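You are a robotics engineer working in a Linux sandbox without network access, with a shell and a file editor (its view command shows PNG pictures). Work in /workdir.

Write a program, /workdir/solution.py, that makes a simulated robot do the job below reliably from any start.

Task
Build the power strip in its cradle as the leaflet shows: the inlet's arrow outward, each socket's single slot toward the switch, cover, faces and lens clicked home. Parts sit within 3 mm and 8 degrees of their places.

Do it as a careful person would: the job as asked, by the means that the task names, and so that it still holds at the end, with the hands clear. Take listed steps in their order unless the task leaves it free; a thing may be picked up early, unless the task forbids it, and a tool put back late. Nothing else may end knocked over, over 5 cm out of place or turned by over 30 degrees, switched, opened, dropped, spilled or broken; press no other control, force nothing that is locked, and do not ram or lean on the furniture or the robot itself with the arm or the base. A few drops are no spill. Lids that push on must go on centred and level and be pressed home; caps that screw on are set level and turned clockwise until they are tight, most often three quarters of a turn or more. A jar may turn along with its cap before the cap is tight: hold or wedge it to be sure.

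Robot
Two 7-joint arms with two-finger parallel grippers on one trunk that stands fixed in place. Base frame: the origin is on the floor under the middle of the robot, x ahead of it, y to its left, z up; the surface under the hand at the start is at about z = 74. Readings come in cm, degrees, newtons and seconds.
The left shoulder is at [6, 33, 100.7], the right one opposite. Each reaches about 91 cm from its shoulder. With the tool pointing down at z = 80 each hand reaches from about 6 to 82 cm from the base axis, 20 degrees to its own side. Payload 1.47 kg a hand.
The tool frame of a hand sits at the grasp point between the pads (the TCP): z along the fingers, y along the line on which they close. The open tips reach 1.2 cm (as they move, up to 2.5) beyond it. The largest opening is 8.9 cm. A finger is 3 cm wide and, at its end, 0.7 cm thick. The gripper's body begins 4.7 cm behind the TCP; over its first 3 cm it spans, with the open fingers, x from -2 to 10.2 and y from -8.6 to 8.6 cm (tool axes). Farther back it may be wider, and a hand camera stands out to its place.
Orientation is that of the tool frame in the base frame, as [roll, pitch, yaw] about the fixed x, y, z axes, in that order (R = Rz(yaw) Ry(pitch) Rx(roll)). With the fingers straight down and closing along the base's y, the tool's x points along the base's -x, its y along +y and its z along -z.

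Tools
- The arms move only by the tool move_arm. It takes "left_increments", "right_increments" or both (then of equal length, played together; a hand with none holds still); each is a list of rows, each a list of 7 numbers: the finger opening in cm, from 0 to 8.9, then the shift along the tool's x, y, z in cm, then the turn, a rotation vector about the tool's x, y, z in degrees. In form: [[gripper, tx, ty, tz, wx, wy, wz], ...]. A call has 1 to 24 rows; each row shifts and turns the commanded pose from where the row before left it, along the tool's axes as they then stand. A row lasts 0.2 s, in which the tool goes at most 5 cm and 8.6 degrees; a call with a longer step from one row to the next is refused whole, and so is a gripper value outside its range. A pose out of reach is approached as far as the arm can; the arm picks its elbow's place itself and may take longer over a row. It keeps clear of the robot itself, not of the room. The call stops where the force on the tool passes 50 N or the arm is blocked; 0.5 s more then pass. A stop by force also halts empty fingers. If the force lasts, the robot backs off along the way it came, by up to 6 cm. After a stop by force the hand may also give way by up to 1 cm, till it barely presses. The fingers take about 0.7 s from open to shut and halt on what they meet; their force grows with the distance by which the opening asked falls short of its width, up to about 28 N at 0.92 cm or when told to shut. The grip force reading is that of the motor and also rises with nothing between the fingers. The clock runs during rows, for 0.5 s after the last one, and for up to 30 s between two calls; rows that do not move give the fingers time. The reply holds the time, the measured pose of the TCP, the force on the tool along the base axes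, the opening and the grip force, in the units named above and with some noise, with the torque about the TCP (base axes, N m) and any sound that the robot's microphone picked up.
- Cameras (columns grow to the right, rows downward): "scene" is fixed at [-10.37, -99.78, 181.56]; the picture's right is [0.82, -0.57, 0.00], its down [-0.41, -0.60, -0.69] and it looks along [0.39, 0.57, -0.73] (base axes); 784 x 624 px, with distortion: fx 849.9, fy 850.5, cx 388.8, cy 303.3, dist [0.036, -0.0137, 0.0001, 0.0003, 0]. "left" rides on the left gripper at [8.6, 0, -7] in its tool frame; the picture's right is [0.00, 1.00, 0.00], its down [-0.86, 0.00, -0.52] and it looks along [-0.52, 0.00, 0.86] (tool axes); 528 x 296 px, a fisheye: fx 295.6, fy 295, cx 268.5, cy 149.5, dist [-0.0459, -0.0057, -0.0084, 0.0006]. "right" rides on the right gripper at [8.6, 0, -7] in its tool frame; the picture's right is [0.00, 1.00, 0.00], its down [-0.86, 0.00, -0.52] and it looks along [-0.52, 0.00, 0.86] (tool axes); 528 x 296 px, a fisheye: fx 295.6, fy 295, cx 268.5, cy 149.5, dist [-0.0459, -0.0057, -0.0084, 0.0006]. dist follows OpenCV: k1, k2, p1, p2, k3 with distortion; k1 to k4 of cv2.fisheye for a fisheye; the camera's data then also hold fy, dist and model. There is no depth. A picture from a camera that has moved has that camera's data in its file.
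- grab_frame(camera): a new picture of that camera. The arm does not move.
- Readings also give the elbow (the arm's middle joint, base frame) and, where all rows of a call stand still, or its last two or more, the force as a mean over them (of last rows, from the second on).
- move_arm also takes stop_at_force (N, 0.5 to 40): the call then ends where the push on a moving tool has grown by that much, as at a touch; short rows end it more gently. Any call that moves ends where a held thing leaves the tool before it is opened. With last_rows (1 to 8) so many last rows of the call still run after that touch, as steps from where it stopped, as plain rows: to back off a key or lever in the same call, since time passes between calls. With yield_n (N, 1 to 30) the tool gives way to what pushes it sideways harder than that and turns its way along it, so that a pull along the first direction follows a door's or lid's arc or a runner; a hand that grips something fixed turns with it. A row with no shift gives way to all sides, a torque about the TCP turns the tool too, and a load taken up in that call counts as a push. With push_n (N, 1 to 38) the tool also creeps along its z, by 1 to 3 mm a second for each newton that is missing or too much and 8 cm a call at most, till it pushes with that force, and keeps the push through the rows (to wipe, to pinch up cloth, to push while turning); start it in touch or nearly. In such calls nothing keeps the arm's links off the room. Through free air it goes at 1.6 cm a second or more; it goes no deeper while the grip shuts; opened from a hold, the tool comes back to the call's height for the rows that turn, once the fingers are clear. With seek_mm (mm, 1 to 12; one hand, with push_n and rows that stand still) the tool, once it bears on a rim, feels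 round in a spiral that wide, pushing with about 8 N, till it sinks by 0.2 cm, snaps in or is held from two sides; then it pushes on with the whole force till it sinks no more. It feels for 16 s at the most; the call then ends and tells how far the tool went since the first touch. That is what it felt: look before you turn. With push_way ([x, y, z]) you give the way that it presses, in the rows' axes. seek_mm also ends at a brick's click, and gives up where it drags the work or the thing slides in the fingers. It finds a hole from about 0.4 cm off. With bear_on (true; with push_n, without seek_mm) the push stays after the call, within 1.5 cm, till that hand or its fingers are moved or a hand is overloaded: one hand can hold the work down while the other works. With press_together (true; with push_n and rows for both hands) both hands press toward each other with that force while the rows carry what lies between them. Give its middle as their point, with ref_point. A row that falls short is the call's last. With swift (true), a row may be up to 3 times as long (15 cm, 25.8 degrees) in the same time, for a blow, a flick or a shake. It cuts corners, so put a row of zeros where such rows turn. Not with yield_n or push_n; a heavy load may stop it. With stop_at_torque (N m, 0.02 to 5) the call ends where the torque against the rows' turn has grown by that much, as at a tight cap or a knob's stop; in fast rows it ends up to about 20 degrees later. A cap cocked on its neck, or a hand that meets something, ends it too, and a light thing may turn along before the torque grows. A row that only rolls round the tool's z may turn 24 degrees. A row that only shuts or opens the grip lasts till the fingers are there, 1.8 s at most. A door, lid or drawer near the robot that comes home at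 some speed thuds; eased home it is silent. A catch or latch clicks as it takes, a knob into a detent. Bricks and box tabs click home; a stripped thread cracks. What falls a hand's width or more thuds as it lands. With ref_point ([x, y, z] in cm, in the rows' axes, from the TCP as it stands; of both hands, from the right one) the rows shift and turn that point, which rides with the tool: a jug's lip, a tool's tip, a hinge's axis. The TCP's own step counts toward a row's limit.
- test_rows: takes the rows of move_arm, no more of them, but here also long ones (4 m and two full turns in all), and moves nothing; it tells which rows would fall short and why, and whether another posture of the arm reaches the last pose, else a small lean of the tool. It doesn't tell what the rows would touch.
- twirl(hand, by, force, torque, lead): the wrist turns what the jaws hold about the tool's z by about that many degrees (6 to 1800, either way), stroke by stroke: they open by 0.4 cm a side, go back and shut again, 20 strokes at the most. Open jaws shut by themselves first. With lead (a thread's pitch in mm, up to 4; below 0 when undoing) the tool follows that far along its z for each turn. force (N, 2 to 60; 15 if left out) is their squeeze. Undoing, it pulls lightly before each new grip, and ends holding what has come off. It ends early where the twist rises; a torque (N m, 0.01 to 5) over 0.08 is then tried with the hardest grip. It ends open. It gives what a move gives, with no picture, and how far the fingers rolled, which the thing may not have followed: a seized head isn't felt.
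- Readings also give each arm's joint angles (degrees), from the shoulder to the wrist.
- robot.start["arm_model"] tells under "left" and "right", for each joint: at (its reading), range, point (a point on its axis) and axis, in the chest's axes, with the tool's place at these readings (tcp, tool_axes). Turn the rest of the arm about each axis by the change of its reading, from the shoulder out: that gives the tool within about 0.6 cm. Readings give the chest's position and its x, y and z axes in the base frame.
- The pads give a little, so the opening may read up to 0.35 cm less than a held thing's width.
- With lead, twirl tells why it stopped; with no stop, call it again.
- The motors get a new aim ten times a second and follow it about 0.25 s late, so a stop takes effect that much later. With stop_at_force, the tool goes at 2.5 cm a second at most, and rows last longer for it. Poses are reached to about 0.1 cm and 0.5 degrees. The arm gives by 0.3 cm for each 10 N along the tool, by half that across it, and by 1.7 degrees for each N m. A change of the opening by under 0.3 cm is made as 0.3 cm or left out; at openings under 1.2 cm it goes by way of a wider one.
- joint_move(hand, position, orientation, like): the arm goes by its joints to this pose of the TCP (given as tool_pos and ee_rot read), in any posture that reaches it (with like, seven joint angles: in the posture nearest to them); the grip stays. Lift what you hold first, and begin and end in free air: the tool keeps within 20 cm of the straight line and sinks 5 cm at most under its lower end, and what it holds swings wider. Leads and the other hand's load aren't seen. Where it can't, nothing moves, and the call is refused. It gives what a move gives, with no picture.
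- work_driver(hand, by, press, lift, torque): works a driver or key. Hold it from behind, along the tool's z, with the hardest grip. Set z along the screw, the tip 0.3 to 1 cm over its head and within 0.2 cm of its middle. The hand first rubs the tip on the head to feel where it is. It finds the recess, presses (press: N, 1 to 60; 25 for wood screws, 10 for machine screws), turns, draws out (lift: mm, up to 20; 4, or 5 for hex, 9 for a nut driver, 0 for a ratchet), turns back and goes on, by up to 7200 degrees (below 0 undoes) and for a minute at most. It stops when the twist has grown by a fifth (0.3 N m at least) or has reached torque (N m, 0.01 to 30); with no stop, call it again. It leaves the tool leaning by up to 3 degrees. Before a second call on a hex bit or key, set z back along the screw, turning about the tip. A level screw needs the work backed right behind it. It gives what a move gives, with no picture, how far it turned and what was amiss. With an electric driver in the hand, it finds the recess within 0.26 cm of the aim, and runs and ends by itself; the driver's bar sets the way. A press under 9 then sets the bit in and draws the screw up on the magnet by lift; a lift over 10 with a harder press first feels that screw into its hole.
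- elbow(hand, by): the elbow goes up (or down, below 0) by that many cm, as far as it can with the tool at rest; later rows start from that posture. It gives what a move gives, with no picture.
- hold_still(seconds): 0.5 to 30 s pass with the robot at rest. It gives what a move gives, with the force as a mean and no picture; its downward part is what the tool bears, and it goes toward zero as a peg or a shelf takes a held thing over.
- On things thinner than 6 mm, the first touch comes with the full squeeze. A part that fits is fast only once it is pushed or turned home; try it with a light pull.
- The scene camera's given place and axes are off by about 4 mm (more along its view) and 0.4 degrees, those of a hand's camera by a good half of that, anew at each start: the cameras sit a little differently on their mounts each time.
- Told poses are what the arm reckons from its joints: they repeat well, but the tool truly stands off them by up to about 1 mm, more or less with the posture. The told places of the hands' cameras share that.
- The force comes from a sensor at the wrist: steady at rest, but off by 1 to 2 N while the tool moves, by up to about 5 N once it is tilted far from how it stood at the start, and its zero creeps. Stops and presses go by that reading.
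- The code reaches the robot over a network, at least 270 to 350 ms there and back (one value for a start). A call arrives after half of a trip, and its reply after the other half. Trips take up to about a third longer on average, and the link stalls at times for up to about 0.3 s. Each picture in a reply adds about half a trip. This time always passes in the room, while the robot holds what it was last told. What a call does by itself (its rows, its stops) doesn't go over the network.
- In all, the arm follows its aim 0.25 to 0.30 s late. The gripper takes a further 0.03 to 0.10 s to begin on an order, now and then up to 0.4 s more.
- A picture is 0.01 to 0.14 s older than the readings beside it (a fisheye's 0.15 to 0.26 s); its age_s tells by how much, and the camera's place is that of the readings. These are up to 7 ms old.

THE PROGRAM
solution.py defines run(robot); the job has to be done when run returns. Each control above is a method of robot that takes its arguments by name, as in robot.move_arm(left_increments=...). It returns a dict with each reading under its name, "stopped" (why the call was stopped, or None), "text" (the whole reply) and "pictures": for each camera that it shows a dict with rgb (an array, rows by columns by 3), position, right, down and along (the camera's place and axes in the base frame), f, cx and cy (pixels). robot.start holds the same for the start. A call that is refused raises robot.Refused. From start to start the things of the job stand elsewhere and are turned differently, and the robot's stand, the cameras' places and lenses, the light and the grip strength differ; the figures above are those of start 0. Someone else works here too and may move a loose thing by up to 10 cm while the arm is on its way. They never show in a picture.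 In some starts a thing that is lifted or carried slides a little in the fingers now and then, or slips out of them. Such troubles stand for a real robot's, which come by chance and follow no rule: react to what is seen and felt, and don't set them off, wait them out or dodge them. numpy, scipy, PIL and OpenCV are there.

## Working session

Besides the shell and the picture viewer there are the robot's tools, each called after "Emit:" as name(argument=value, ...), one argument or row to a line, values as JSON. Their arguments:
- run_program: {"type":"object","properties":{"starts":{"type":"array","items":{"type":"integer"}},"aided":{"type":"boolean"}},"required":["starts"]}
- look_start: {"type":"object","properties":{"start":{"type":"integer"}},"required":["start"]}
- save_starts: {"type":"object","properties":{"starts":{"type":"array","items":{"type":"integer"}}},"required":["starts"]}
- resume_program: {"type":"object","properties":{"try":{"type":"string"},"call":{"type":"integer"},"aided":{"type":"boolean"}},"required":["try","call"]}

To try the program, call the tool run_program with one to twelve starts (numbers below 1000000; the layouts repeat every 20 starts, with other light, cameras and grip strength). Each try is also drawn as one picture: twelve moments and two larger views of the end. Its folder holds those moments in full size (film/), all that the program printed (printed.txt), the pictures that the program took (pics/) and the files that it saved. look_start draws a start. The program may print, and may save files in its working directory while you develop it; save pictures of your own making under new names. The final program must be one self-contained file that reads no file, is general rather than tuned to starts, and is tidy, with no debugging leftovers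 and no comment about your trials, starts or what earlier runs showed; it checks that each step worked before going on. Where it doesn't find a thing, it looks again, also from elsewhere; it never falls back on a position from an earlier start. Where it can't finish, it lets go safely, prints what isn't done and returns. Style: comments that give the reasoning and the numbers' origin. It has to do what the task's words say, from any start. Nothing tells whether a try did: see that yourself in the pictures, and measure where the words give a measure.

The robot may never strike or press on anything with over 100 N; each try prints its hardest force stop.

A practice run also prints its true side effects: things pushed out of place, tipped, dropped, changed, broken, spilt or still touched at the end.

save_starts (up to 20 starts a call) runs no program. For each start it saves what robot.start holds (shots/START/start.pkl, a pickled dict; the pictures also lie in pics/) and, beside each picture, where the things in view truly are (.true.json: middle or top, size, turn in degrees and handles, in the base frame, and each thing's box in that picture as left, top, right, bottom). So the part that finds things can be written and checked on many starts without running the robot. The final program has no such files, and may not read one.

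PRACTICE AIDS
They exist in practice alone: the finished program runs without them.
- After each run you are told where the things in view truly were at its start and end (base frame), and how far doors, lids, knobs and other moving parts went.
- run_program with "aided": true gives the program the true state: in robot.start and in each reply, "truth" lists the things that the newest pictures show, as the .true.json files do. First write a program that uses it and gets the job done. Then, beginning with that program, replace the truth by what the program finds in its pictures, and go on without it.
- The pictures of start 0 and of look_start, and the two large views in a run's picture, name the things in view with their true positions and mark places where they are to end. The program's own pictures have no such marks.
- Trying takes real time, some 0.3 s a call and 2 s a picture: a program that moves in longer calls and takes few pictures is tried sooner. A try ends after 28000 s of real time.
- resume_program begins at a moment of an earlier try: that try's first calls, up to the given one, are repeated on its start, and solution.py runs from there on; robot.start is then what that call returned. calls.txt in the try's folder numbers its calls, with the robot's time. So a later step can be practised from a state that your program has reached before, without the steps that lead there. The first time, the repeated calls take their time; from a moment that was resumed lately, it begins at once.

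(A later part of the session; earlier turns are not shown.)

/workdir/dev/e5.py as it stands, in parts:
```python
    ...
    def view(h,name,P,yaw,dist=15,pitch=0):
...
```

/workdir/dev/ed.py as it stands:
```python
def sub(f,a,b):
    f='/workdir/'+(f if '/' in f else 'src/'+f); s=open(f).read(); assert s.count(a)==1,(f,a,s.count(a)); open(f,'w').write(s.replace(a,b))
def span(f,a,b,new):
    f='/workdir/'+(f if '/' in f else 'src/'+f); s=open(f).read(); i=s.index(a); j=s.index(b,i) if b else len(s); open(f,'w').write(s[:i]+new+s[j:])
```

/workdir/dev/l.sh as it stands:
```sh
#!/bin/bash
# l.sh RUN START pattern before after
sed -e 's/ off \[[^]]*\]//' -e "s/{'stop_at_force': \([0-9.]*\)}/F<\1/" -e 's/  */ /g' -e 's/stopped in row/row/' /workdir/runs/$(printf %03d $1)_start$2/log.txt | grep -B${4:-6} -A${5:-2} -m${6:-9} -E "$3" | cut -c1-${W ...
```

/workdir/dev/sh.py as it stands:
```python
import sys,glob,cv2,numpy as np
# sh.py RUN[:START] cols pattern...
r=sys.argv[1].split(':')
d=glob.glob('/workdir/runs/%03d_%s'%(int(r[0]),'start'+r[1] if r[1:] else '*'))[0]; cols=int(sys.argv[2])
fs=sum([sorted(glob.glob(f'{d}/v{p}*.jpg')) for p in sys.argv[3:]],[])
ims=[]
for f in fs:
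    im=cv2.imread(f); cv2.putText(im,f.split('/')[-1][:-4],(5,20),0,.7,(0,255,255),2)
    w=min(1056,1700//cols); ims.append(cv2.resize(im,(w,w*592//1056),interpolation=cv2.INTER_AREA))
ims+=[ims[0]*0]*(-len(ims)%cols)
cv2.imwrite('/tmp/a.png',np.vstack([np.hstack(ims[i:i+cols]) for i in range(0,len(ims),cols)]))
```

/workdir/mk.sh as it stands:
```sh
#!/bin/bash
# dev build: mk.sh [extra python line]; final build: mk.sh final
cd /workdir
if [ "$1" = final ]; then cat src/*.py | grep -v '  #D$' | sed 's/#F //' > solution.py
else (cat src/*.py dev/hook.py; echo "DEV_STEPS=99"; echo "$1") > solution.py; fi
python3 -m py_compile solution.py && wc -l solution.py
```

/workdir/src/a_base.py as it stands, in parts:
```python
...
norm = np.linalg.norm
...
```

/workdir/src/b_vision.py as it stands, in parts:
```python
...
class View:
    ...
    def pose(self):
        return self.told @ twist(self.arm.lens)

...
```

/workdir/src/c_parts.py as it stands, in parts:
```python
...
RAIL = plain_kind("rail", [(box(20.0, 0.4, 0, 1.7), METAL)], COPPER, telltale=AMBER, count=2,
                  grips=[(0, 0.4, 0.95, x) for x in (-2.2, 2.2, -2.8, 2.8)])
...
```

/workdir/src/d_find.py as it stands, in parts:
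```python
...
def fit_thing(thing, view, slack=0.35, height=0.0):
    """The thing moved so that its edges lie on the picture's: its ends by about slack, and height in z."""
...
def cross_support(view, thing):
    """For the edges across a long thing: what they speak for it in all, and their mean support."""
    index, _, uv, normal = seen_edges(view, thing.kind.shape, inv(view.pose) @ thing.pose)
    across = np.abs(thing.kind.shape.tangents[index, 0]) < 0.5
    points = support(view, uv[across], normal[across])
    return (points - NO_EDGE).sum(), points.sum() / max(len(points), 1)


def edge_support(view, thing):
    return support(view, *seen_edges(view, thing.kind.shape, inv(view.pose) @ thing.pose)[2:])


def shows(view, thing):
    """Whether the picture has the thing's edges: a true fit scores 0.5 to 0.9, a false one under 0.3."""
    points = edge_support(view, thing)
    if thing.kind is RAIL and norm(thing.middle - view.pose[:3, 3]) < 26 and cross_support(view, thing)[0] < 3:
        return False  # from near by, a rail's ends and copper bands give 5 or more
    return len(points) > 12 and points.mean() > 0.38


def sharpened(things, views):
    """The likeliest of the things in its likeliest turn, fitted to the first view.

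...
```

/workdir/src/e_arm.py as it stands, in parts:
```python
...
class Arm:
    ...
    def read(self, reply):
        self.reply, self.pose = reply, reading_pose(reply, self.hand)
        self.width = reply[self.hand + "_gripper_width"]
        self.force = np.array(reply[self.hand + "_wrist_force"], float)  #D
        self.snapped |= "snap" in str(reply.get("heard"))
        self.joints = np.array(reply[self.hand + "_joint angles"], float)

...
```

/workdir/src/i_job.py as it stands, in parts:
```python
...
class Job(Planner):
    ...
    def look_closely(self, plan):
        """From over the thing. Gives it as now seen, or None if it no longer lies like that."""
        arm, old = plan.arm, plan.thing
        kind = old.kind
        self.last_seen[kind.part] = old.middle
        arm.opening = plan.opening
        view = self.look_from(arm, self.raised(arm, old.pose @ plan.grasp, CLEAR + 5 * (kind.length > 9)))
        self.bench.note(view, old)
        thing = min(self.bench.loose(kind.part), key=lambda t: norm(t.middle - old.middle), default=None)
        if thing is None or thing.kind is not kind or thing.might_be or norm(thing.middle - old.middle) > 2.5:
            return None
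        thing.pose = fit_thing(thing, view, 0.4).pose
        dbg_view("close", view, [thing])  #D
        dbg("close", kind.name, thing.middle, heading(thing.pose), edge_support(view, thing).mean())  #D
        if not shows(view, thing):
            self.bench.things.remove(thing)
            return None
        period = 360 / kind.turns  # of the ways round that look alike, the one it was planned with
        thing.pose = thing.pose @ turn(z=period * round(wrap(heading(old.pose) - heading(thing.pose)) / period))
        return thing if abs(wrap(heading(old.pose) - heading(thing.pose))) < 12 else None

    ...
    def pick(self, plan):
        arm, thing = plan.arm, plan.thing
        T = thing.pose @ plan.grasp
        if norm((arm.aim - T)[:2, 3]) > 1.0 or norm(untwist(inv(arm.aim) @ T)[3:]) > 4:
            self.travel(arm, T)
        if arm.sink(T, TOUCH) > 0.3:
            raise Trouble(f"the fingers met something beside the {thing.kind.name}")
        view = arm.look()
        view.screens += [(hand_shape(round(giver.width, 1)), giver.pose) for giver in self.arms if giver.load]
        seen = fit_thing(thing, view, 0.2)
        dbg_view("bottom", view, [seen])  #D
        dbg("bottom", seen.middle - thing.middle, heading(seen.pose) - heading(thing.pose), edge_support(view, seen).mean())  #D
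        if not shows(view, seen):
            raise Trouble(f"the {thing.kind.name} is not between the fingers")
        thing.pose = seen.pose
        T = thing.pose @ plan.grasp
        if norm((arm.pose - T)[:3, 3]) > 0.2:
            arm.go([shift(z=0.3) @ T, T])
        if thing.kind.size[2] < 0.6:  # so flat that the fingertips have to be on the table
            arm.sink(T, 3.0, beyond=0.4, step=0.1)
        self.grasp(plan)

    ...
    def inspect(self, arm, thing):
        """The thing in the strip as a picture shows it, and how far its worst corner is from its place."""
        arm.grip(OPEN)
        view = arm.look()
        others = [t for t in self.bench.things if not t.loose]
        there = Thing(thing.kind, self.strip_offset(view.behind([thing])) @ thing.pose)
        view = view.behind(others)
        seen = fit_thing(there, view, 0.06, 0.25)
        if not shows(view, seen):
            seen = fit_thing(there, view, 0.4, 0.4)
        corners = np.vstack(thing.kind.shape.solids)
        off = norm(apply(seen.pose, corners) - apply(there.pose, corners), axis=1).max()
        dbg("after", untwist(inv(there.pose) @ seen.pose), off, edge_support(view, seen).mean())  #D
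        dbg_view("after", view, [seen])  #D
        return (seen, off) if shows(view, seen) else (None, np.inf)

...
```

View /tmp/a.png

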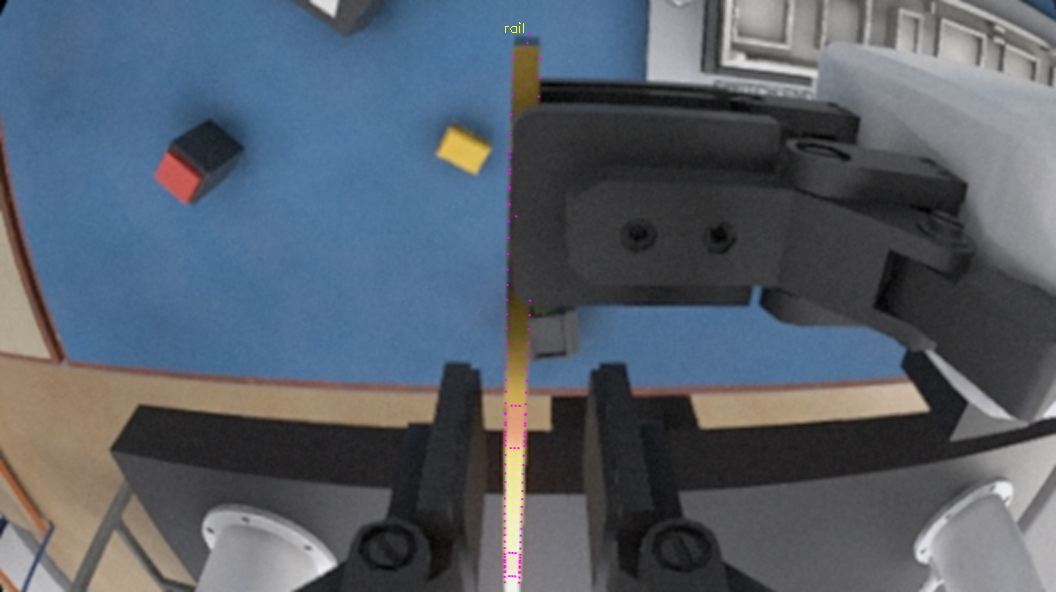

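```bash
cd /workdir && cat > /tmp/e1.py <<'E'
exec(open('/workdir/dev/ed.py').read())
sub('d_find.py','''    points = edge_support(view, thing)
    if thing.kind is RAIL and norm(thing.middle - view.pose[:3, 3]) < 26 and cross_support(view, thing)[0] < 3:
        return False  # from near by, a rail's ends and copper bands give 5 or more
    return len(points) > 12 and points.mean() > 0.38
''','''    points = edge_support(view, thing)
    return len(points) > 12 and points.mean() > 0.38


def shows_lengthwise(view, thing):
    """The same, and not slid along itself: from near by a rail's ends and copper bands give 5 or more."""
    return shows(view, thing) and (thing.kind is not RAIL or cross_support(view, thing)[0] > 3)
''')
sub('i_job.py','''        if not shows(view, thing):
            self.bench.things.remove(thing)''','''        if not shows_lengthwise(view, thing):
            self.bench.things.remove(thing)''')
sub('i_job.py','''        if not shows(view, seen):
            seen = fit_thing(there, view, 0.4, 0.4)''','''        if not shows_lengthwise(view, seen):
            seen = fit_thing(there, view, 0.4, 0.4)''')
sub('i_job.py',"return (seen, off) if shows(view, seen) else","return (seen, off) if shows_lengthwise(view, seen) else")
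E
python3 /tmp/e1.py; grep -n "shows(" src/*.py | cut -c1-150; ./mk.sh
```

```text
src/d_find.py:208:def shows(view, thing):
src/d_find.py:216:    return shows(view, thing) and (thing.kind is not RAIL or cross_support(view, thing)[0] > 3)
src/f_bench.py:88:                if (match.in_view > 0.7 and match.table < 0.2 and shows(top.view, rail)
src/f_bench.py:119:        if shows(views[0].behind(self.things), best):
src/i_job.py:82:        if not shows(view, seen):
1993 solution.py
```

Emit:
run_program(
  starts=[17,18,19,20,21,22,23,24,25,26,28,29],
)

```text
start 17: the program ran to its end; ended at 1262 s after 595 calls; force stops 0; side effects: none; picture: runs/021_start17/film.png
truly, at the start (base frame, cm): lower shell middle [33.5, -15.1, 74.9], turned 100.0 degrees; contact rail middle [54.6, -55.6, 75.2], turned 35.0 degrees; contact rail middle [56.8, -58.7, 75.2], turned 35.0 degrees; mains inlet middle [47.0, 18.2, 75.5], turned 140.0 degrees; rocker switch middle [40.2, 26.1, 76.2], turned -43.0 degrees; sleeved resistor middle [61.3, 16.8, 74.5], turned -177.0 degrees; contact block middle [60.3, 23.5, 75.0], turned 148.0 degrees; safety shutter middle [51.5, 16.6, 74.6], turned 16.0 degrees; contact block middle [70.6, 26.2, 75.0], turned -65.0 degrees; safety shutter middle [53.1, 21.2, 74.6], turned -153.0 degrees; contact block middle [30.4, 9.6, 75.0], turned 98.0 degrees; safety shutter middle [72.4, 18.4, 74.6], turned -174.0 degrees; contact block middle [73.4, 1.1, 75.0], turned 40.0 degrees; safety shutter middle [39.6, 13.4, 74.6], turned -30.0 degrees; strip cover middle [59.6, -14.4, 75.5], turned -84.0 degrees; socket face middle [32.8, -37.9, 74.7], turned -153.0 degrees
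truly, at the end (base frame, cm): lower shell middle [46.8, -13.4, 75.7], turned -90.0 degrees; contact rail middle [48.8, -18.4, 75.9], turned -90.0 degrees; contact rail middle [45.0, -18.4, 75.9], turned -90.0 degrees; mains inlet middle [46.9, 0.8, 76.6], turned -90.0 degrees; rocker switch middle [46.9, -3.2, 77.3], turned 90.0 degrees; sleeved resistor middle [46.8, -6.5, 76.4], turned -90.0 degrees; contact block middle [46.9, -16.0, 76.1], turned 90.0 degrees; safety shutter middle [46.9, -21.2, 77.5], turned -90.0 degrees; contact block middle [46.9, -21.2, 76.1], turned -90.0 degrees; safety shutter middle [46.9, -16.0, 77.5], turned -90.0 degrees; contact block middle [46.9, -26.4, 76.1], turned 90.0 degrees; safety shutter middle [46.9, -10.8, 77.5], turned 90.0 degrees; contact block middle [46.9, -10.8, 76.1], turned -90.0 degrees; safety shutter middle [46.9, -26.5, 77.5], turned 91.0 degrees; strip cover middle [46.8, -13.4, 77.5], turned -90.0 degrees; socket face middle [46.8, -10.8, 79.1], turned -90.0 degrees
real 1289 cpu 62 steps 20 ['[243] TROUBLE the shutter slipped out of the fingers', '[271] TROUBLE the toppled shutter slipped out of the fingers', '[302] TROUBLE the toppled shutter slipped out of the fingers', '[488] TROUBLE the cover slipped out of the fingers']

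start 18: the program ran to its end; ended at 1062 s after 531 calls; force stops 0; side effects: none; picture: runs/021_start18/film.png
truly, at the start (base frame, cm): lower shell middle [37.3, -2.4, 74.9], turned -92.0 degrees; contact rail middle [41.5, -42.7, 75.2], turned 5.0 degrees; contact rail middle [41.9, -46.5, 75.2], turned 5.0 degrees; mains inlet middle [70.6, 24.6, 75.5], turned -14.0 degrees; rocker switch middle [28.7, -2.1, 76.2], turned -31.0 degrees; sleeved resistor middle [61.8, 28.3, 74.5], turned -39.0 degrees; contact block middle [59.0, 22.1, 75.0], turned -165.0 degrees; safety shutter middle [52.0, 47.2, 74.6], turned 8.0 degrees; contact block middle [69.8, 40.7, 75.0], turned -55.0 degrees; safety shutter middle [51.8, 34.4, 74.6], turned 53.0 degrees; contact block middle [44.8, 28.4, 75.0], turned -135.0 degrees; safety shutter middle [50.5, 19.4, 74.6], turned 91.0 degrees; contact block middle [40.1, 37.8, 75.0], turned 179.0 degrees; safety shutter middle [40.9, 22.8, 74.6], turned 165.0 degrees; strip cover middle [57.9, 0.0, 75.5], turned -85.0 degrees; socket face middle [57.8, -27.9, 74.7], turned -4.0 degrees
truly, at the end (base frame, cm): lower shell middle [46.8, -3.4, 75.7], turned -90.0 degrees; contact rail middle [48.8, -8.4, 75.9], turned -90.0 degrees; contact rail middle [44.9, -8.4, 75.9], turned -90.0 degrees; mains inlet middle [46.9, 10.8, 76.6], turned -90.0 degrees; rocker switch middle [46.9, 6.7, 77.3], turned -90.0 degrees; sleeved resistor middle [46.8, 3.4, 76.4], turned -90.0 degrees; contact block middle [46.9, -0.8, 76.1], turned -90.0 degrees; safety shutter middle [46.8, -0.8, 77.5], turned 90.0 degrees; contact block middle [46.8, -6.1, 76.1], turned -90.0 degrees; safety shutter middle [46.8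, -16.5, 77.5], turned 90.0 degrees; contact block middle [46.8, -11.3, 76.1], turned -90.0 degrees; safety shutter middle [46.9, -6.1, 77.5], turned 90.0 degrees; contact block middle [46.8, -16.5, 76.1], turned -90.0 degrees; safety shutter middle [46.8, -11.2, 77.5], turned 90.0 degrees; strip cover middle [46.8, -3.4, 77.5], turned -90.0 degrees; socket face middle [46.8, -11.2, 79.1], turned -90.0 degrees
real 1139 cpu 60 steps 20 ['[227] TROUBLE the contact block is not between the fingers', '[254] TROUBLE the shutter slipped out of the fingers']

start 19: the program ran to its end; ended at 1261 s after 582 calls; force stops 0; side effects: none; picture: runs/021_start19/film.png
truly, at the start (base frame, cm): lower shell middle [37.2, -20.2, 74.9], turned 100.0 degrees; contact rail middle [55.7, -53.4, 75.2], turned -6.0 degrees; contact rail middle [55.3, -57.1, 75.2], turned -6.0 degrees; mains inlet middle [43.3, 9.2, 75.5], turned 154.0 degrees; rocker switch middle [42.7, 22.0, 76.2], turned 127.0 degrees; sleeved resistor middle [67.5, 6.8, 74.5], turned 148.0 degrees; contact block middle [84.0, 17.0, 75.0], turned -178.0 degrees; safety shutter middle [40.1, -0.7, 74.6], turned 135.0 degrees; contact block middle [39.9, 37.4, 75.0], turned -27.0 degrees; safety shutter middle [72.8, -5.5, 74.6], turned 3.0 degrees; contact block middle [71.5, 1.5, 75.0], turned 175.0 degrees; safety shutter middle [54.9, 27.6, 74.6], turned 129.0 degrees; contact block middle [63.2, 18.2, 75.0], turned -96.0 degrees; safety shutter middle [73.5, 15.2, 74.6], turned -140.0 degrees; strip cover middle [62.8, -12.9, 75.5], turned -91.0 degrees; socket face middle [56.5, -36.6, 74.7], turned 1.0 degrees
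truly, at the end (base frame, cm): lower shell middle [51.8, -13.5, 75.7], turned -90.0 degrees; contact rail middle [49.9, -18.5, 75.9], turned 90.0 degrees; contact rail middle [53.7, -18.5, 75.9], turned 90.0 degrees; mains inlet middle [51.9, 0.8, 76.6], turned -90.0 degrees; rocker switch middle [51.9, -3.2, 77.3], turned 90.0 degrees; sleeved resistor middle [51.8, -6.7, 76.4], turned 90.0 degrees; contact block middle [51.9, -10.8, 76.1], turned -90.0 degrees; safety shutter middle [51.8, -26.4, 77.5], turned -90.0 degrees; contact block middle [51.9, -16.1, 76.1], turned 90.0 degrees; safety shutter middle [72.8, -5.5, 74.6], turned 3.0 degrees; contact block middle [51.8, -26.4, 76.1], turned -90.0 degrees; safety shutter middle [51.8, -21.2, 77.5], turned 90.0 degrees; contact block middle [51.8, -21.3, 76.1], turned -90.0 degrees; safety shutter middle [58.7, -7.8, 75.0], turned 115.0 degrees; strip cover middle [62.8, -12.9, 75.5], turned -91.0 degrees; socket face middle [56.5, -36.6, 74.7], turned 1.0 degrees
real 1280 cpu 84 steps 12 ['[136] TROUBLE the switch slipped out of the fingers', '[398] TROUBLE the shutter slipped out of the fingers', '[446] TROUBLE the shutter slipped out of the fingers', '[463] TROUBLE no hand can get at the toppled shutter', '[483] TROUBLE no hand can get at the toppled shutter', '[502] TROUBLE no hand can get at the toppled shutter', '[523] TROUBLE no hand can get at the toppled shutter', '[539] TROUBLE no hand can get at the toppled shutter']

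start 20: the program ran to its end; ended at 894 s after 427 calls; force stops 0; side effects: none; picture: runs/021_start20/film.png
truly, at the start (base frame, cm): lower shell middle [40.3, -25.5, 74.9], turned -87.0 degrees; contact rail middle [58.4, -50.0, 75.2], turned -7.0 degrees; contact rail middle [57.9, -53.8, 75.2], turned -7.0 degrees; mains inlet middle [61.4, 33.9, 75.5], turned 78.0 degrees; rocker switch middle [52.7, 10.0, 76.2], turned -101.0 degrees; sleeved resistor middle [68.0, 30.0, 74.5], turned 147.0 degrees; contact block middle [42.5, 17.1, 75.0], turned 23.0 degrees; safety shutter middle [48.5, 39.6, 74.6], turned -105.0 degrees; contact block middle [45.3, -4.8, 75.0], turned 168.0 degrees; safety shutter middle [67.7, 25.3, 74.6], turned 52.0 degrees; contact block middle [75.3, -11.8, 75.0], turned 23.0 degrees; safety shutter middle [43.1, 24.2, 74.6], turned 93.0 degrees; contact block middle [41.3, 8.3, 75.0], turned -60.0 degrees; safety shutter middle [66.9, 20.4, 74.6], turned -70.0 degrees; strip cover middle [67.7, -8.0, 75.5], turned -91.0 degrees; socket face middle [74.0, -33.1, 74.7], turned -24.0 degrees
truly, at the end (base frame, cm): lower shell middle [56.8, -13.4, 75.7], turned -90.0 degrees; contact rail middle [54.9, -18.4, 75.9], turned 90.0 degrees; contact rail middle [58.7, -18.4, 75.9], turned 90.0 degrees; mains inlet middle [56.8, 0.8, 76.6], turned -90.0 degrees; rocker switch middle [56.8, -3.3, 77.3], turned -90.0 degrees; sleeved resistor middle [56.8, -6.6, 76.4], turned 90.0 degrees; contact block middle [56.8, -21.2, 76.1], turned 90.0 degrees; safety shutter middle [56.8, -10.7, 77.5], turned -90.0 degrees; contact block middle [56.9, -26.4, 76.1], turned 90.0 degrees; safety shutter middle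 [56.8, -21.1, 77.5], turned 90.0 degrees; contact block middle [56.8, -10.8, 76.1], turned 90.0 degrees; safety shutter middle [56.9, -26.4, 77.5], turned -90.0 degrees; contact block middle [56.9, -16.0, 76.1], turned -90.0 degrees; safety shutter middle [56.9, -15.9, 77.5], turned -90.0 degrees; strip cover middle [56.8, -13.4, 77.5], turned -90.0 degrees; socket face middle [56.8, -16.0, 79.1], turned -90.0 degrees
real 1032 cpu 49 steps 20 ['[147] TROUBLE the resistor is not between the fingers']

start 21: the program ran to its end; ended at 865 s after 415 calls; force stops 0; side effects: none; picture: runs/021_start21/film.png
truly, at the start (base frame, cm): lower shell middle [36.4, -7.9, 74.9], turned -85.0 degrees; contact rail middle [44.1, -31.0, 75.2], turned 2.0 degrees; contact rail middle [44.3, -34.8, 75.2], turned 2.0 degrees; mains inlet middle [28.9, 1.9, 75.5], turned 2.0 degrees; rocker switch middle [58.2, 24.8, 76.2], turned -121.0 degrees; sleeved resistor middle [29.4, 40.7, 74.5], turned 41.0 degrees; contact block middle [34.1, 22.4, 75.0], turned 169.0 degrees; safety shutter middle [29.2, 20.1, 74.6], turned -179.0 degrees; contact block middle [60.6, 36.6, 75.0], turned 26.0 degrees; safety shutter middle [37.6, 32.3, 74.6], turned -66.0 degrees; contact block middle [64.1, 29.8, 75.0], turned -28.0 degrees; safety shutter middle [38.9, 42.3, 74.6], turned 113.0 degrees; contact block middle [40.5, 20.6, 75.0], turned -63.0 degrees; safety shutter middle [46.8, 20.3, 74.6], turned -148.0 degrees; strip cover middle [57.1, -1.6, 75.5], turned 92.0 degrees; socket face middle [52.0, -40.3, 74.7], turned -113.0 degrees
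truly, at the end (base frame, cm): lower shell middle [46.8, -3.4, 75.7], turned -90.0 degrees; contact rail middle [48.7, -8.4, 75.9], turned -90.0 degrees; contact rail middle [44.9, -8.4, 75.9], turned -90.0 degrees; rocker switch middle [46.8, 6.7, 77.3], turned -90.0 degrees; sleeved resistor middle [46.8, 3.3, 76.4], turned 90.0 degrees; contact block middle [46.8, -16.4, 76.1], turned -90.0 degrees; safety shutter middle [46.9, -0.8, 77.5], turned -90.0 degrees; contact block middle [46.9, -0.8, 76.1], turned 90.0 degrees; safety shutter middle [46.8, -11.2, 77.5], turned -90.0 degrees; contact block middle [46.8, -11.2, 76.1], turned -90.0 degrees; safety shutter middle [46.9, -16.4, 77.5], turned 90.0 degrees; contact block middle [46.8, -6.0, 76.1], turned -90.0 degrees; safety shutter middle [46.8, -6.0, 77.5], turned -89.0 degrees; strip cover middle [46.8, -3.4, 77.5], turned -90.0 degrees; socket face middle [46.8, -11.2, 79.1], turned -90.0 degrees; socket face middle [46.8, -0.8, 79.1], turned -90.0 degrees
real 1010 cpu 51 steps 20 []

start 22: the program ran to its end; ended at 830 s after 399 calls; force stops 0; side effects: none; picture: runs/021_start22/film.png
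truly, at the start (base frame, cm): lower shell middle [39.1, -7.8, 74.9], turned -98.0 degrees; contact rail middle [58.1, -39.6, 75.2], turned 0.0 degrees; contact rail middle [58.1, -43.4, 75.2], turned 0.0 degrees; mains inlet middle [55.2, 16.8, 75.5], turned 118.0 degrees; rocker switch middle [31.2, -9.0, 76.2], turned 176.0 degrees; sleeved resistor middle [60.3, 26.5, 74.5], turned -128.0 degrees; contact block middle [44.7, 28.0, 75.0], turned 40.0 degrees; safety shutter middle [31.4, 5.0, 74.6], turned 110.0 degrees; contact block middle [65.9, 13.9, 75.0], turned 44.0 degrees; safety shutter middle [76.9, 14.9, 74.6], turned 32.0 degrees; contact block middle [40.7, 15.2, 75.0], turned 75.0 degrees; safety shutter middle [53.4, 25.0, 74.6], turned -41.0 degrees; contact block middle [46.6, 18.0, 75.0], turned 171.0 degrees; safety shutter middle [79.7, 22.9, 74.6], turned -152.0 degrees; strip cover middle [63.8, -10.9, 75.5], turned -96.0 degrees; socket face middle [33.8, -36.5, 74.7], turned 110.0 degrees
truly, at the end (base frame, cm): lower shell middle [51.8, -13.4, 75.7], turned -90.0 degrees; contact rail middle [53.7, -18.4, 75.9], turned -90.0 degrees; contact rail middle [50.0, -18.4, 75.9], turned -90.0 degrees; mains inlet middle [51.9, 0.8, 76.6], turned -90.0 degrees; rocker switch middle [51.9, -3.1, 77.3], turned 90.0 degrees; sleeved resistor middle [51.8, -6.5, 76.4], turned -90.0 degrees; contact block middle [51.9, -16.0, 76.1], turned 90.0 degrees; safety shutter middle [51.9, -26.4, 77.5], turned -90.0 degrees; contact block middle [51.8, -10.8, 76.1], turned 90.0 degrees; safety shutter middle [51.9, -16.1, 77.5], turned -90.0 degrees; contact block middle [51.9, -26.4, 76.1], turned 90.0 degrees; safety shutter middle [51.8, -21.2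, 77.5], turned -90.0 degrees; contact block middle [51.9, -21.2, 76.1], turned 90.0 degrees; safety shutter middle [51.8, -10.8, 77.5], turned 90.0 degrees; strip cover middle [51.8, -13.4, 77.5], turned -90.0 degrees; socket face middle [51.8, -10.8, 79.1], turned -90.0 degrees
real 925 cpu 48 steps 20 []

start 23: the program ran to its end; ended at 867 s after 415 calls; force stops 0; side effects: none; picture: runs/021_start23/film.png
truly, at the start (base frame, cm): lower shell middle [26.0, -27.6, 74.9], turned -87.0 degrees; contact rail middle [43.1, -54.0, 75.2], turned -8.0 degrees; contact rail middle [42.6, -57.8, 75.2], turned -8.0 degrees; mains inlet middle [33.8, -3.4, 75.5], turned 162.0 degrees; rocker switch middle [24.5, 29.6, 76.2], turned 13.0 degrees; sleeved resistor middle [28.5, 2.5, 74.5], turned -120.0 degrees; contact block middle [46.6, 17.9, 75.0], turned 179.0 degrees; safety shutter middle [52.5, 8.7, 74.6], turned -156.0 degrees; contact block middle [68.3, 28.6, 75.0], turned 105.0 degrees; safety shutter middle [37.5, 21.6, 74.6], turned 12.0 degrees; contact block middle [28.7, 22.1, 75.0], turned 59.0 degrees; safety shutter middle [64.8, 16.3, 74.6], turned 15.0 degrees; contact block middle [52.7, 24.6, 75.0], turned 128.0 degrees; safety shutter middle [29.3, 10.5, 74.6], turned -177.0 degrees; strip cover middle [58.2, -6.5, 75.5], turned -89.0 degrees; socket face middle [31.9, -47.9, 74.7], turned 100.0 degrees
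truly, at the end (base frame, cm): lower shell middle [41.8, -13.4, 75.7], turned -90.0 degrees; contact rail middle [43.7, -18.4, 75.9], turned 90.0 degrees; rocker switch middle [41.9, -3.2, 77.3], turned -90.0 degrees; contact block middle [41.8, -26.4, 76.1], turned -90.0 degrees; contact block middle [41.8, -16.1, 76.1], turned 90.0 degrees; safety shutter middle [41.9, -21.3, 77.5], turned 90.0 degrees; safety shutter middle [41.8, -26.4, 77.5], turned 90.0 degrees; safety shutter middle [41.8, -16.1, 77.5], turned -90.0 degrees; strip cover middle [41.8, -13.4, 77.5], turned -90.0 degrees; socket face middle [41.8, -16.0, 79.1], turned -90.0 degrees; socket face middle [41.8, -26.4, 79.1], turned -90.0 degrees; socket face middle [41.8, -10.8, 79.1], turned -90.0 degrees; socket face middle [41.8, -21.2, 79.1], turned -90.0 degrees; lamp lens middle [41.8, -6.6, 79.2], turned -154.0 degrees; rail stand middle [42.8, -55.9, 74.5], turned -98.0 degrees
real 1012 cpu 53 steps 20 []

start 24: the program ran to its end; ended at 907 s after 422 calls; force stops 0; side effects: none; picture: runs/021_start24/film.png
truly, at the start (base frame, cm): lower shell middle [33.7, -12.0, 74.9], turned -88.0 degrees; contact rail middle [44.7, -50.5, 75.2], turned -10.0 degrees; contact rail middle [44.1, -54.3, 75.2], turned -10.0 degrees; mains inlet middle [32.0, 23.1, 75.5], turned 177.0 degrees; rocker switch middle [50.9, 23.2, 76.2], turned 38.0 degrees; sleeved resistor middle [41.9, 38.3, 74.5], turned 53.0 degrees; contact block middle [63.0, 26.0, 75.0], turned 22.0 degrees; safety shutter middle [36.9, 20.2, 74.6], turned 49.0 degrees; contact block middle [55.8, 12.1, 75.0], turned 19.0 degrees; safety shutter middle [56.7, 31.5, 74.6], turned -103.0 degrees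; contact block middle [31.6, 29.9, 75.0], turned -39.0 degrees; safety shutter middle [69.7, 30.5, 74.6], turned 101.0 degrees; contact block middle [34.7, 13.1, 75.0], turned 91.0 degrees; safety shutter middle [41.7, 19.6, 74.6], turned 77.0 degrees; strip cover middle [60.3, -15.2, 75.5], turned 86.0 degrees; socket face middle [57.0, -60.4, 74.7], turned 15.0 degrees
truly, at the end (base frame, cm): lower shell middle [46.8, -13.5, 75.7], turned -90.0 degrees; contact rail middle [44.9, -18.5, 75.9], turned 90.0 degrees; contact rail middle [48.8, -18.4, 75.9], turned 90.0 degrees; mains inlet middle [46.8, 0.7, 76.6], turned -90.0 degrees; rocker switch middle [46.8, -3.3, 77.3], turned 90.0 degrees; sleeved resistor middle [46.8, -6.6, 76.4], turned 90.0 degrees; contact block middle [46.9, -10.9, 76.1], turned 90.0 degrees; safety shutter middle [46.8, -21.3, 77.5], turned 90.0 degrees; contact block middle [46.8, -21.3, 76.1], turned 90.0 degrees; safety shutter middle [46.8, -16.1, 77.5], turned -89.0 degrees; contact block middle [46.8, -16.0, 76.1], turned -90.0 degrees; safety shutter middle [46.9, -10.8, 77.5], turned 90.0 degrees; contact block middle [46.8, -26.5, 76.1], turned 90.0 degrees; safety shutter middle [46.8, -26.5, 77.5], turned 90.0 degrees; strip cover middle [46.8, -13.5, 77.5], turned -90.0 degrees; socket face middle [46.8, -10.9, 79.1], turned -90.0 degrees
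real 1006 cpu 47 steps 20 ['[242] TROUBLE the shutter is not between the fingers']

start 25: the program ran to its end; ended at 1250 s after 599 calls; force stops 1, the hardest at 50 N; side effects: none; picture: runs/021_start25/film.png
truly, at the start (base frame, cm): lower shell middle [29.8, -7.1, 74.9], turned -92.0 degrees; contact rail middle [42.9, -41.6, 75.2], turned -12.0 degrees; contact rail middle [42.1, -45.3, 75.2], turned -12.0 degrees; mains inlet middle [55.7, 46.2, 75.5], turned 153.0 degrees; rocker switch middle [35.7, 43.0, 76.2], turned -104.0 degrees; sleeved resistor middle [46.9, 26.0, 74.5], turned -167.0 degrees; contact block middle [23.1, 4.5, 75.0], turned 110.0 degrees; safety shutter middle [35.4, 21.5, 74.6], turned 95.0 degrees; contact block middle [38.4, 26.4, 75.0], turned -4.0 degrees; safety shutter middle [41.4, 20.3, 74.6], turned -33.0 degrees; contact block middle [52.1, 28.6, 75.0], turned -11.0 degrees; safety shutter middle [28.3, 27.6, 74.6], turned 120.0 degrees; contact block middle [29.8, 33.9, 75.0], turned -109.0 degrees; safety shutter middle [47.9, 34.7, 74.6], turned 169.0 degrees; strip cover middle [56.1, -4.3, 75.5], turned 103.0 degrees; socket face middle [30.6, -54.2, 74.7], turned -179.0 degrees
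truly, at the end (base frame, cm): lower shell middle [41.8, -3.4, 75.7], turned -90.0 degrees; rocker switch middle [41.9, 6.8, 77.3], turned -90.0 degrees; strip cover middle [41.8, -3.4, 77.5], turned -90.0 degrees; socket face middle [41.9, -6.0, 79.2], turned -90.0 degrees; socket face middle [41.8, -16.4, 79.2], turned -90.0 degrees; socket face middle [41.8, -11.2, 79.1], turned -90.0 degrees; socket face middle [41.8, -0.8, 79.1], turned -90.0 degrees; lamp lens middle [41.9, 3.4, 79.2], turned -169.0 degrees; rail stand middle [42.5, -43.4, 74.5], turned -102.0 degrees
real 1414 cpu 71 steps 20 ['[82] TROUBLE the shell slipped out of the fingers', '[102] TROUBLE the shell is not home', '[118] TROUBLE the shell is not home', '[140] TROUBLE the shell is not home', '[186] TROUBLE the shell does not go into its place', '[453] TROUBLE the cover slipped out of the fingers', '[530] TROUBLE the socket face slipped out of the fingers']

start 26: the program ran to its end; ended at 972 s after 460 calls; force stops 0; side effects: none; picture: runs/021_start26/film.png
truly, at the start (base frame, cm): lower shell middle [49.8, -8.0, 74.9], turned -90.0 degrees; contact rail middle [58.8, -41.0, 75.2], turned 0.0 degrees; contact rail middle [58.8, -44.8, 75.2], turned 0.0 degrees; mains inlet middle [55.2, 20.8, 75.5], turned 43.0 degrees; rocker switch middle [59.4, 35.8, 76.2], turned 142.0 degrees; sleeved resistor middle [85.9, 44.4, 74.5], turned 166.0 degrees; contact block middle [73.6, 13.7, 75.0], turned -157.0 degrees; safety shutter middle [80.2, 34.5, 74.6], turned 78.0 degrees; contact block middle [44.3, 38.3, 75.0], turned 154.0 degrees; safety shutter middle [66.6, 22.0, 74.6], turned -75.0 degrees; contact block middle [57.5, 45.6, 75.0], turned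 148.0 degrees; safety shutter middle [74.4, 24.5, 74.6], turned -11.0 degrees; contact block middle [79.0, 10.3, 75.0], turned 105.0 degrees; safety shutter middle [70.1, 30.6, 74.6], turned -158.0 degrees; strip cover middle [73.9, -9.5, 75.5], turned 88.0 degrees; socket face middle [46.8, -29.1, 74.7], turned 89.0 degrees
truly, at the end (base frame, cm): lower shell middle [61.8, -3.4, 75.7], turned -90.0 degrees; contact rail middle [63.8, -8.4, 75.9], turned -90.0 degrees; contact rail middle [59.9, -8.3, 75.9], turned -90.0 degrees; mains inlet middle [61.9, 10.8, 76.6], turned -90.0 degrees; rocker switch middle [61.9, 6.8, 77.3], turned 90.0 degrees; sleeved resistor middle [61.9, 3.3, 76.4], turned 90.0 degrees; contact block middle [61.8, -6.0, 76.1], turned -90.0 degrees; safety shutter middle [61.9, -0.9, 77.5], turned 90.0 degrees; contact block middle [61.9, -16.3, 76.1], turned 90.0 degrees; safety shutter middle [61.9, -11.2, 77.5], turned -90.0 degrees; contact block middle [61.9, -11.2, 76.1], turned 90.0 degrees; safety shutter middle [61.9, -5.9, 77.5], turned -90.0 degrees; contact block middle [61.9, -0.8, 76.1], turned 90.0 degrees; safety shutter middle [61.9, -16.4, 77.5], turned 90.0 degrees; strip cover middle [61.8, -3.4, 77.5], turned -90.0 degrees; socket face middle [61.9, -11.2, 79.2], turned -90.0 degrees
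real 1103 cpu 56 steps 20 ['[240] TROUBLE the contact block is not between the fingers', '[246] TROUBLE the contact block is not between the fingers', '[340] TROUBLE the fingers met something beside the cover']

start 28: the program ran to its end; ended at 1016 s after 510 calls; force stops 0; side effects: none; picture: runs/021_start28/film.png
truly, at the start (base frame, cm): lower shell middle [29.0, -9.6, 74.9], turned -92.0 degrees; contact rail middle [35.2, -46.6, 75.2], turned -1.0 degrees; contact rail middle [35.2, -50.4, 75.2], turned -1.0 degrees; mains inlet middle [65.5, 9.1, 75.5], turned -160.0 degrees; rocker switch middle [35.3, -10.3, 76.2], turned 77.0 degrees; sleeved resistor middle [25.3, 9.4, 74.5], turned -120.0 degrees; contact block middle [53.4, 41.6, 75.0], turned -7.0 degrees; safety shutter middle [50.6, 16.9, 74.6], turned -174.0 degrees; contact block middle [65.6, 26.3, 75.0], turned 0.0 degrees; safety shutter middle [57.7, 17.1, 74.6], turned 96.0 degrees; contact block middle [56.6, 29.7, 75.0], turned -125.0 degrees; safety shutter middle [36.0, 27.9, 74.6], turned 31.0 degrees; contact block middle [71.1, 15.1, 75.0], turned -38.0 degrees; safety shutter middle [52.3, 7.7, 74.6], turned 39.0 degrees; strip cover middle [54.0, -11.9, 75.5], turned -93.0 degrees; socket face middle [33.4, -34.2, 74.7], turned -133.0 degrees
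truly, at the end (base frame, cm): lower shell middle [41.8, -8.4, 75.7], turned -90.0 degrees; contact rail middle [43.8, -13.5, 75.9], turned -90.0 degrees; contact rail middle [39.9, -13.4, 75.9], turned -90.0 degrees; mains inlet middle [41.9, 5.7, 76.6], turned -90.0 degrees; rocker switch middle [41.9, 1.7, 77.3], turned 90.0 degrees; sleeved resistor middle [41.9, -1.6, 76.4], turned -90.0 degrees; contact block middle [41.8, -21.5, 76.1], turned 90.0 degrees; safety shutter middle [41.8, -11.1, 77.5], turned -90.0 degrees; contact block middle [41.9, -5.9, 76.1], turned -90.0 degrees; safety shutter middle [41.8, -16.3, 77.5], turned 90.0 degrees; contact block middle [41.9, -11.1, 76.1], turned -90.0 degrees; safety shutter middle [41.8, -21.5, 77.5], turned 92.0 degrees; contact block middle [41.8, -16.3, 76.1], turned -90.0 degrees; safety shutter middle [41.9, -5.8, 77.5], turned 90.0 degrees; strip cover middle [41.8, -8.4, 77.5], turned -90.0 degrees; socket face middle [41.8, -16.2, 79.1], turned -90.0 degrees
real 1117 cpu 71 steps 20 ['[79] TROUBLE the fingers met something beside the shell', '[154] TROUBLE the inlet slipped out of the fingers']

start 29: the program ran to its end; ended at 1204 s after 577 calls; force stops 1, the hardest at 50 N; side effects: none; picture: runs/021_start29/film.png
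truly, at the start (base frame, cm): lower shell middle [36.5, -21.0, 74.9], turned -92.0 degrees; contact rail middle [48.8, -55.6, 75.2], turned -7.0 degrees; contact rail middle [48.3, -59.3, 75.2], turned -7.0 degrees; mains inlet middle [34.7, 21.7, 75.5], turned 15.0 degrees; rocker switch middle [43.5, 15.8, 76.2], turned -90.0 degrees; sleeved resistor middle [44.3, 8.4, 74.5], turned 101.0 degrees; contact block middle [30.3, 5.0, 75.0], turned 26.0 degrees; safety shutter middle [59.7, 21.4, 74.6], turned 47.0 degrees; contact block middle [52.7, 4.0, 75.0], turned -169.0 degrees; safety shutter middle [57.9, 5.4, 74.6], turned -60.0 degrees; contact block middle [33.9, 0.0, 75.0], turned 14.0 degrees; safety shutter middle [53.3, 9.5, 74.6], turned 8.0 degrees; contact block middle [34.1, 14.8, 75.0], turned -154.0 degrees; safety shutter middle [66.5, 27.4, 74.6], turned -79.0 degrees; strip cover middle [59.8, -15.9, 75.5], turned -92.0 degrees; socket face middle [62.2, -39.7, 74.7], turned 13.0 degrees
truly, at the end (base frame, cm): lower shell middle [46.8, -18.5, 75.7], turned -90.0 degrees; contact rail middle [44.9, -23.4, 75.9], turned 90.0 degrees; contact rail middle [48.7, -23.4, 75.9], turned 90.0 degrees; mains inlet middle [46.8, -4.2, 76.6], turned -90.0 degrees; rocker switch middle [46.9, -8.2, 77.3], turned 90.0 degrees; sleeved resistor middle [46.8, -11.6, 76.4], turned 90.0 degrees; contact block middle [46.9, -26.2, 76.1], turned 90.0 degrees; safety shutter middle [46.8, -15.9, 77.5], turned -90.0 degrees; contact block middle [46.8, -15.9, 76.1], turned 90.0 degrees; safety shutter middle [46.9, -26.2, 77.5], turned 90.0 degrees; contact block middle [46.9, -31.4, 76.1], turned 90.0 degrees; safety shutter middle [46.9, -31.4, 77.5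], turned -90.0 degrees; contact block middle [46.9, -21.1, 76.1], turned -90.0 degrees; safety shutter middle [46.9, -21.1, 77.5], turned -90.0 degrees; strip cover middle [46.8, -18.5, 77.5], turned -90.0 degrees; socket face middle [46.8, -21.1, 79.1], turned -90.0 degrees
real 1290 cpu 73 steps 20 ['[298] TROUBLE the shutter slipped out of the fingers', '[433] TROUBLE the socket face slipped out of the fingers']
```

```bash
cd /workdir; for s in 17 18 19 25 28 29; do echo "== $s"; W=135 dev/l.sh 21 $s 'TROUBLE.*slipped' 3 0 9 | grep -v '^--' | sed 's/(\(left\|right\) hand): the held thing.*/LEFT/; s/ J \[[^]]*\]//'; done
```

```text
== 17
[241] held 2.01 [-0.06 -0.01 0.1 -0.2 -0.3 1.04]
 .242 r 3 [39.57 13.4 84.24] F [ 0.3 -0.3 -0.4] w 2.01 
 .243 r 20 [41.46 3.17 84.16] F [ 0. 0.3 -0.2] w 0.77 row 8 LEFT
[243] TROUBLE the shutter slipped out of the fingers
[269] held 2.01 [-0.08 0.05 -0.02 -0.08 -0.1 0.09]
 .270 r 3 [38.19 6.96 84. ] F [-0.1 -0.1 -0.6] w 2.01 
 .271 r 24 [40.3 9.71 84.13] F [ 0.2 -0.1 -0.7] w 0.88 row 11 LEFT
[271] TROUBLE the toppled shutter slipped out of the fingers
[300] held 2.01 [-0.02 -0.01 -0.06 0.09 0. -0.02]
 .301 r 3 [39.7 8.68 84.15] F [ 0.2 0. -0.5] w 2.01 
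 .302 r 15 [46.34 13.17 83.86] F [-0.1 -0.3 0.2] w 0.88 row 15 LEFT
[302] TROUBLE the toppled shutter slipped out of the fingers
 .487 l 1 [ 59.22 -12.39 77.58] F [-0.1 -0.1 -0.5] w 5.59 
[487] held 5.59 [-0.07 0.12 0.12 0. 0.3 0.17]
 .488 l 3 [ 59.25 -12.33 84.7 ] F [-0.2 -0.4 -0.8] w 4.35 row 3 LEFT
[488] TROUBLE the cover slipped out of the fingers
== 18
[252] held 2.02 [ 0.04 -0.06 -0.02 -0.1 0.4 0.04]
 .253 l 3 [51.86 47.16 84.06] F [ 0.6 0.3 -0.5] w 2.02 
 .254 l 16 [49.09 13.18 83.98] F [ 0.2 1.1 -0.7] w 0.83 row 9 LEFT
[254] TROUBLE the shutter slipped out of the fingers
== 19
[134] held 2.6 [-0.04 0.02 0.1 0.1 0.1 0.61]
 .135 r 3 [42.65 21.99 85.91] F [-0.7 -0.3 -0.5] w 2.6 
 .136 r 24 [49.65 2.7 85.87] F [-0.4 -0.3 -0.1] w 1.45 row 19 LEFT
[136] TROUBLE the switch slipped out of the fingers
[396] held 1.99 [ 0.16 -0.05 0.01 -0.05 0.3 -1.12]
 .397 l 3 [54.74 27.68 84.28] F [ 1.5 0.2 -0.8] w 1.99 
 .398 l 12 [53.44 6.1 84.17] F [ 1.4 0.3 -1. ] w 0.76 row 6 LEFT
[398] TROUBLE the shutter slipped out of the fingers
[444] held 1.99 [ 0.04 0.01 0.06 -0.2 0.1 0.51]
 .445 l 3 [73.4 15.2 84.08] F [ 0.8 0.9 -0.5] w 1.99 
 .446 l 12 [ 52.71 -15. 84.2 ] F [ 0.9 0.7 -0.8] w 0.84 row 12 LEFT
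[446] TROUBLE the shutter slipped out of the fingers
== 25
 .81 r 1 [29.69 -7.08 76.46] F [-0.2 -0.2 -0.1] w 5.6 
[81] held 5.6 [-0.02 0.04 0.05 0.1 -0.1 0.39]
 .82 r 3 [29.67 -7.1 83.44] F [ 0. -0.1 0.2] w 4.39 row 3 LEFT
[82] TROUBLE the shell slipped out of the fingers
 .452 r 1 [56.15 -4.38 77.52] F [-0.1 0.7 0.4] w 5.6 {'stops so far': '1, the hardest at 50 N'}
[452] held 5.6 [-0.01 0.07 0.11 0. 0.1 0.35]
 .453 r 3 [56.1 -4.36 84.59] F [ 0. 1.2 -0.2] w 4.36 row 3 LEFT
[453] TROUBLE the cover slipped out of the fingers
[528] held 4.2 [-0.13 0.05 0.01 0.01 -0. -0.09]
 .529 l 3 [ 25.49 -38.5 84.52] F [-0.1 -0.7 0. ] w 4.2 {'stops so far': '1, the hardest at 50 N'}
 .530 l 22 [ 27.99 -35.14 84.56] F [-0.3 -0.9 -0.1] w 3.0 row 4 LEFT
[530] TROUBLE the socket face slipped out of the fingers
== 28
[152] held 2.2 [-0.05 -0.03 0.12 0.1 0.4 0.16]
 .153 l 3 [65.44 9.24 85.26] F [-0.6 0.9 -0.3] w 2.2 
 .154 l 24 [56.98 9.05 85.41] F [-0.2 0.6 -0.2] w 1.05 row 4 LEFT
[154] TROUBLE the inlet slipped out of the fingers
== 29
[296] held 2.0 [ 0.03 0.05 -0. 0.2 0. -0.11]
 .297 l 3 [59.69 21.38 84.1 ] F [ 0. 0.5 -0.1] w 2.0 {'stops so far': '1, the hardest at 50 N'}
 .298 l 12 [49.08 -8.97 83.99] F [-0.3 -0.3 0.2] w 0.8 row 10 LEFT
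[298] TROUBLE the shutter slipped out of the fingers
[431] held 4.19 [ 0.05 0.06 0.1 -0.1 -0.2 0.36]
 .432 r 3 [ 57.39 -71.33 84.37] F [-0.3 0.1 -0.1] w 4.19 {'stops so far': '1, the hardest at 50 N'}
 .433 r 24 [ 54.43 -57.33 84.34] F [-0.3 -0.1 0. ] w 3.01 row 11 LEFT
[433] TROUBLE the socket face slipped out of the fingers
```

```bash
cd /workdir && W=150 dev/l.sh 21 19 'TROUBLE|PLAN.*toppled|IDENT' 0 0 40 | grep -v '^--' | tail -28; python3 dev/sh.py 21:19 3 447_trouble 45*_note 46*_ident 464_trouble
```

```text
[136] TROUBLE the switch slipped out of the fingers
[159] IDENTIFY 4 ['contact block 84: 118', 'resistor -170: -93', 'resistor 98: -100']
[174] IDENTIFY 4 ['toppled switch 1 -88: 221', 'toppled switch 1 92: 32', 'resistor 93: -55']
[174] PLAN toppled switch tip right [47.11 10.01 75.32] yaw -87.89 lean -25.0 2.0 3.8 [41. 7.17 76.22]
[201] IDENTIFY 4 ['switch 50: 308', 'switch 141: -85', 'resistor 140: -95']
[398] TROUBLE the shutter slipped out of the fingers
[417] IDENTIFY 4 ['shutter 89: 199', 'toppled shutter 2 89: 168', 'toppled shutter 2 179: -0']
[446] TROUBLE the shutter slipped out of the fingers
[463] IDENTIFY 3 ['toppled shutter 1 26: 64', 'toppled shutter 1 -152: 53', 'toppled shutter 1 122: 2']
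[463] TROUBLE no hand can get at the toppled shutter
[483] IDENTIFY 3 ['toppled shutter 1 22: 74', 'toppled shutter 1 -156: 56', 'toppled shutter 1 114: 14']
[483] TROUBLE no hand can get at the toppled shutter
[502] IDENTIFY 3 ['toppled shutter 1 20: 71', 'toppled shutter 1 -162: 52', 'toppled shutter 1 109: 3']
[502] TROUBLE no hand can get at the toppled shutter
[523] IDENTIFY 3 ['toppled shutter 1 25: 64', 'toppled shutter 1 -152: 48', 'toppled shutter 1 -63: -2']
[523] TROUBLE no hand can get at the toppled shutter
[539] IDENTIFY 3 ['toppled shutter 1 41: 62', 'toppled shutter 1 -130: 30', 'toppled shutter 1 137: -18']
[539] TROUBLE no hand can get at the toppled shutter
[554] IDENTIFY 3 ['toppled shutter 1 -0: 52', 'toppled shutter 1 -86: -21', 'toppled shutter 2 55: -42']
[554] PLAN toppled shutter set down right [58.14 -7.69 75.03] yaw 179.83 lean -0.0 1.41 3.21 [40. 0. 74.02]
[559] TROUBLE the toppled shutter is not between the fingers
[560] PLAN toppled shutter set down right [58.09 -7.63 75.03] yaw 179.85 lean -0.0 1.41 3.21 [40. 0. 74.02]
[563] PLAN toppled shutter set down right [57.65 -7.94 75.03] yaw -178.33 lean -20.0 1.41 3.21 [40. 0. 74.02]
[578] IDENTIFY 3 ['toppled shutter 1 23: 78', 'toppled shutter 1 -156: 59', 'toppled shutter 1 112: -14']
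[578] TROUBLE no hand can get at the toppled shutter
```

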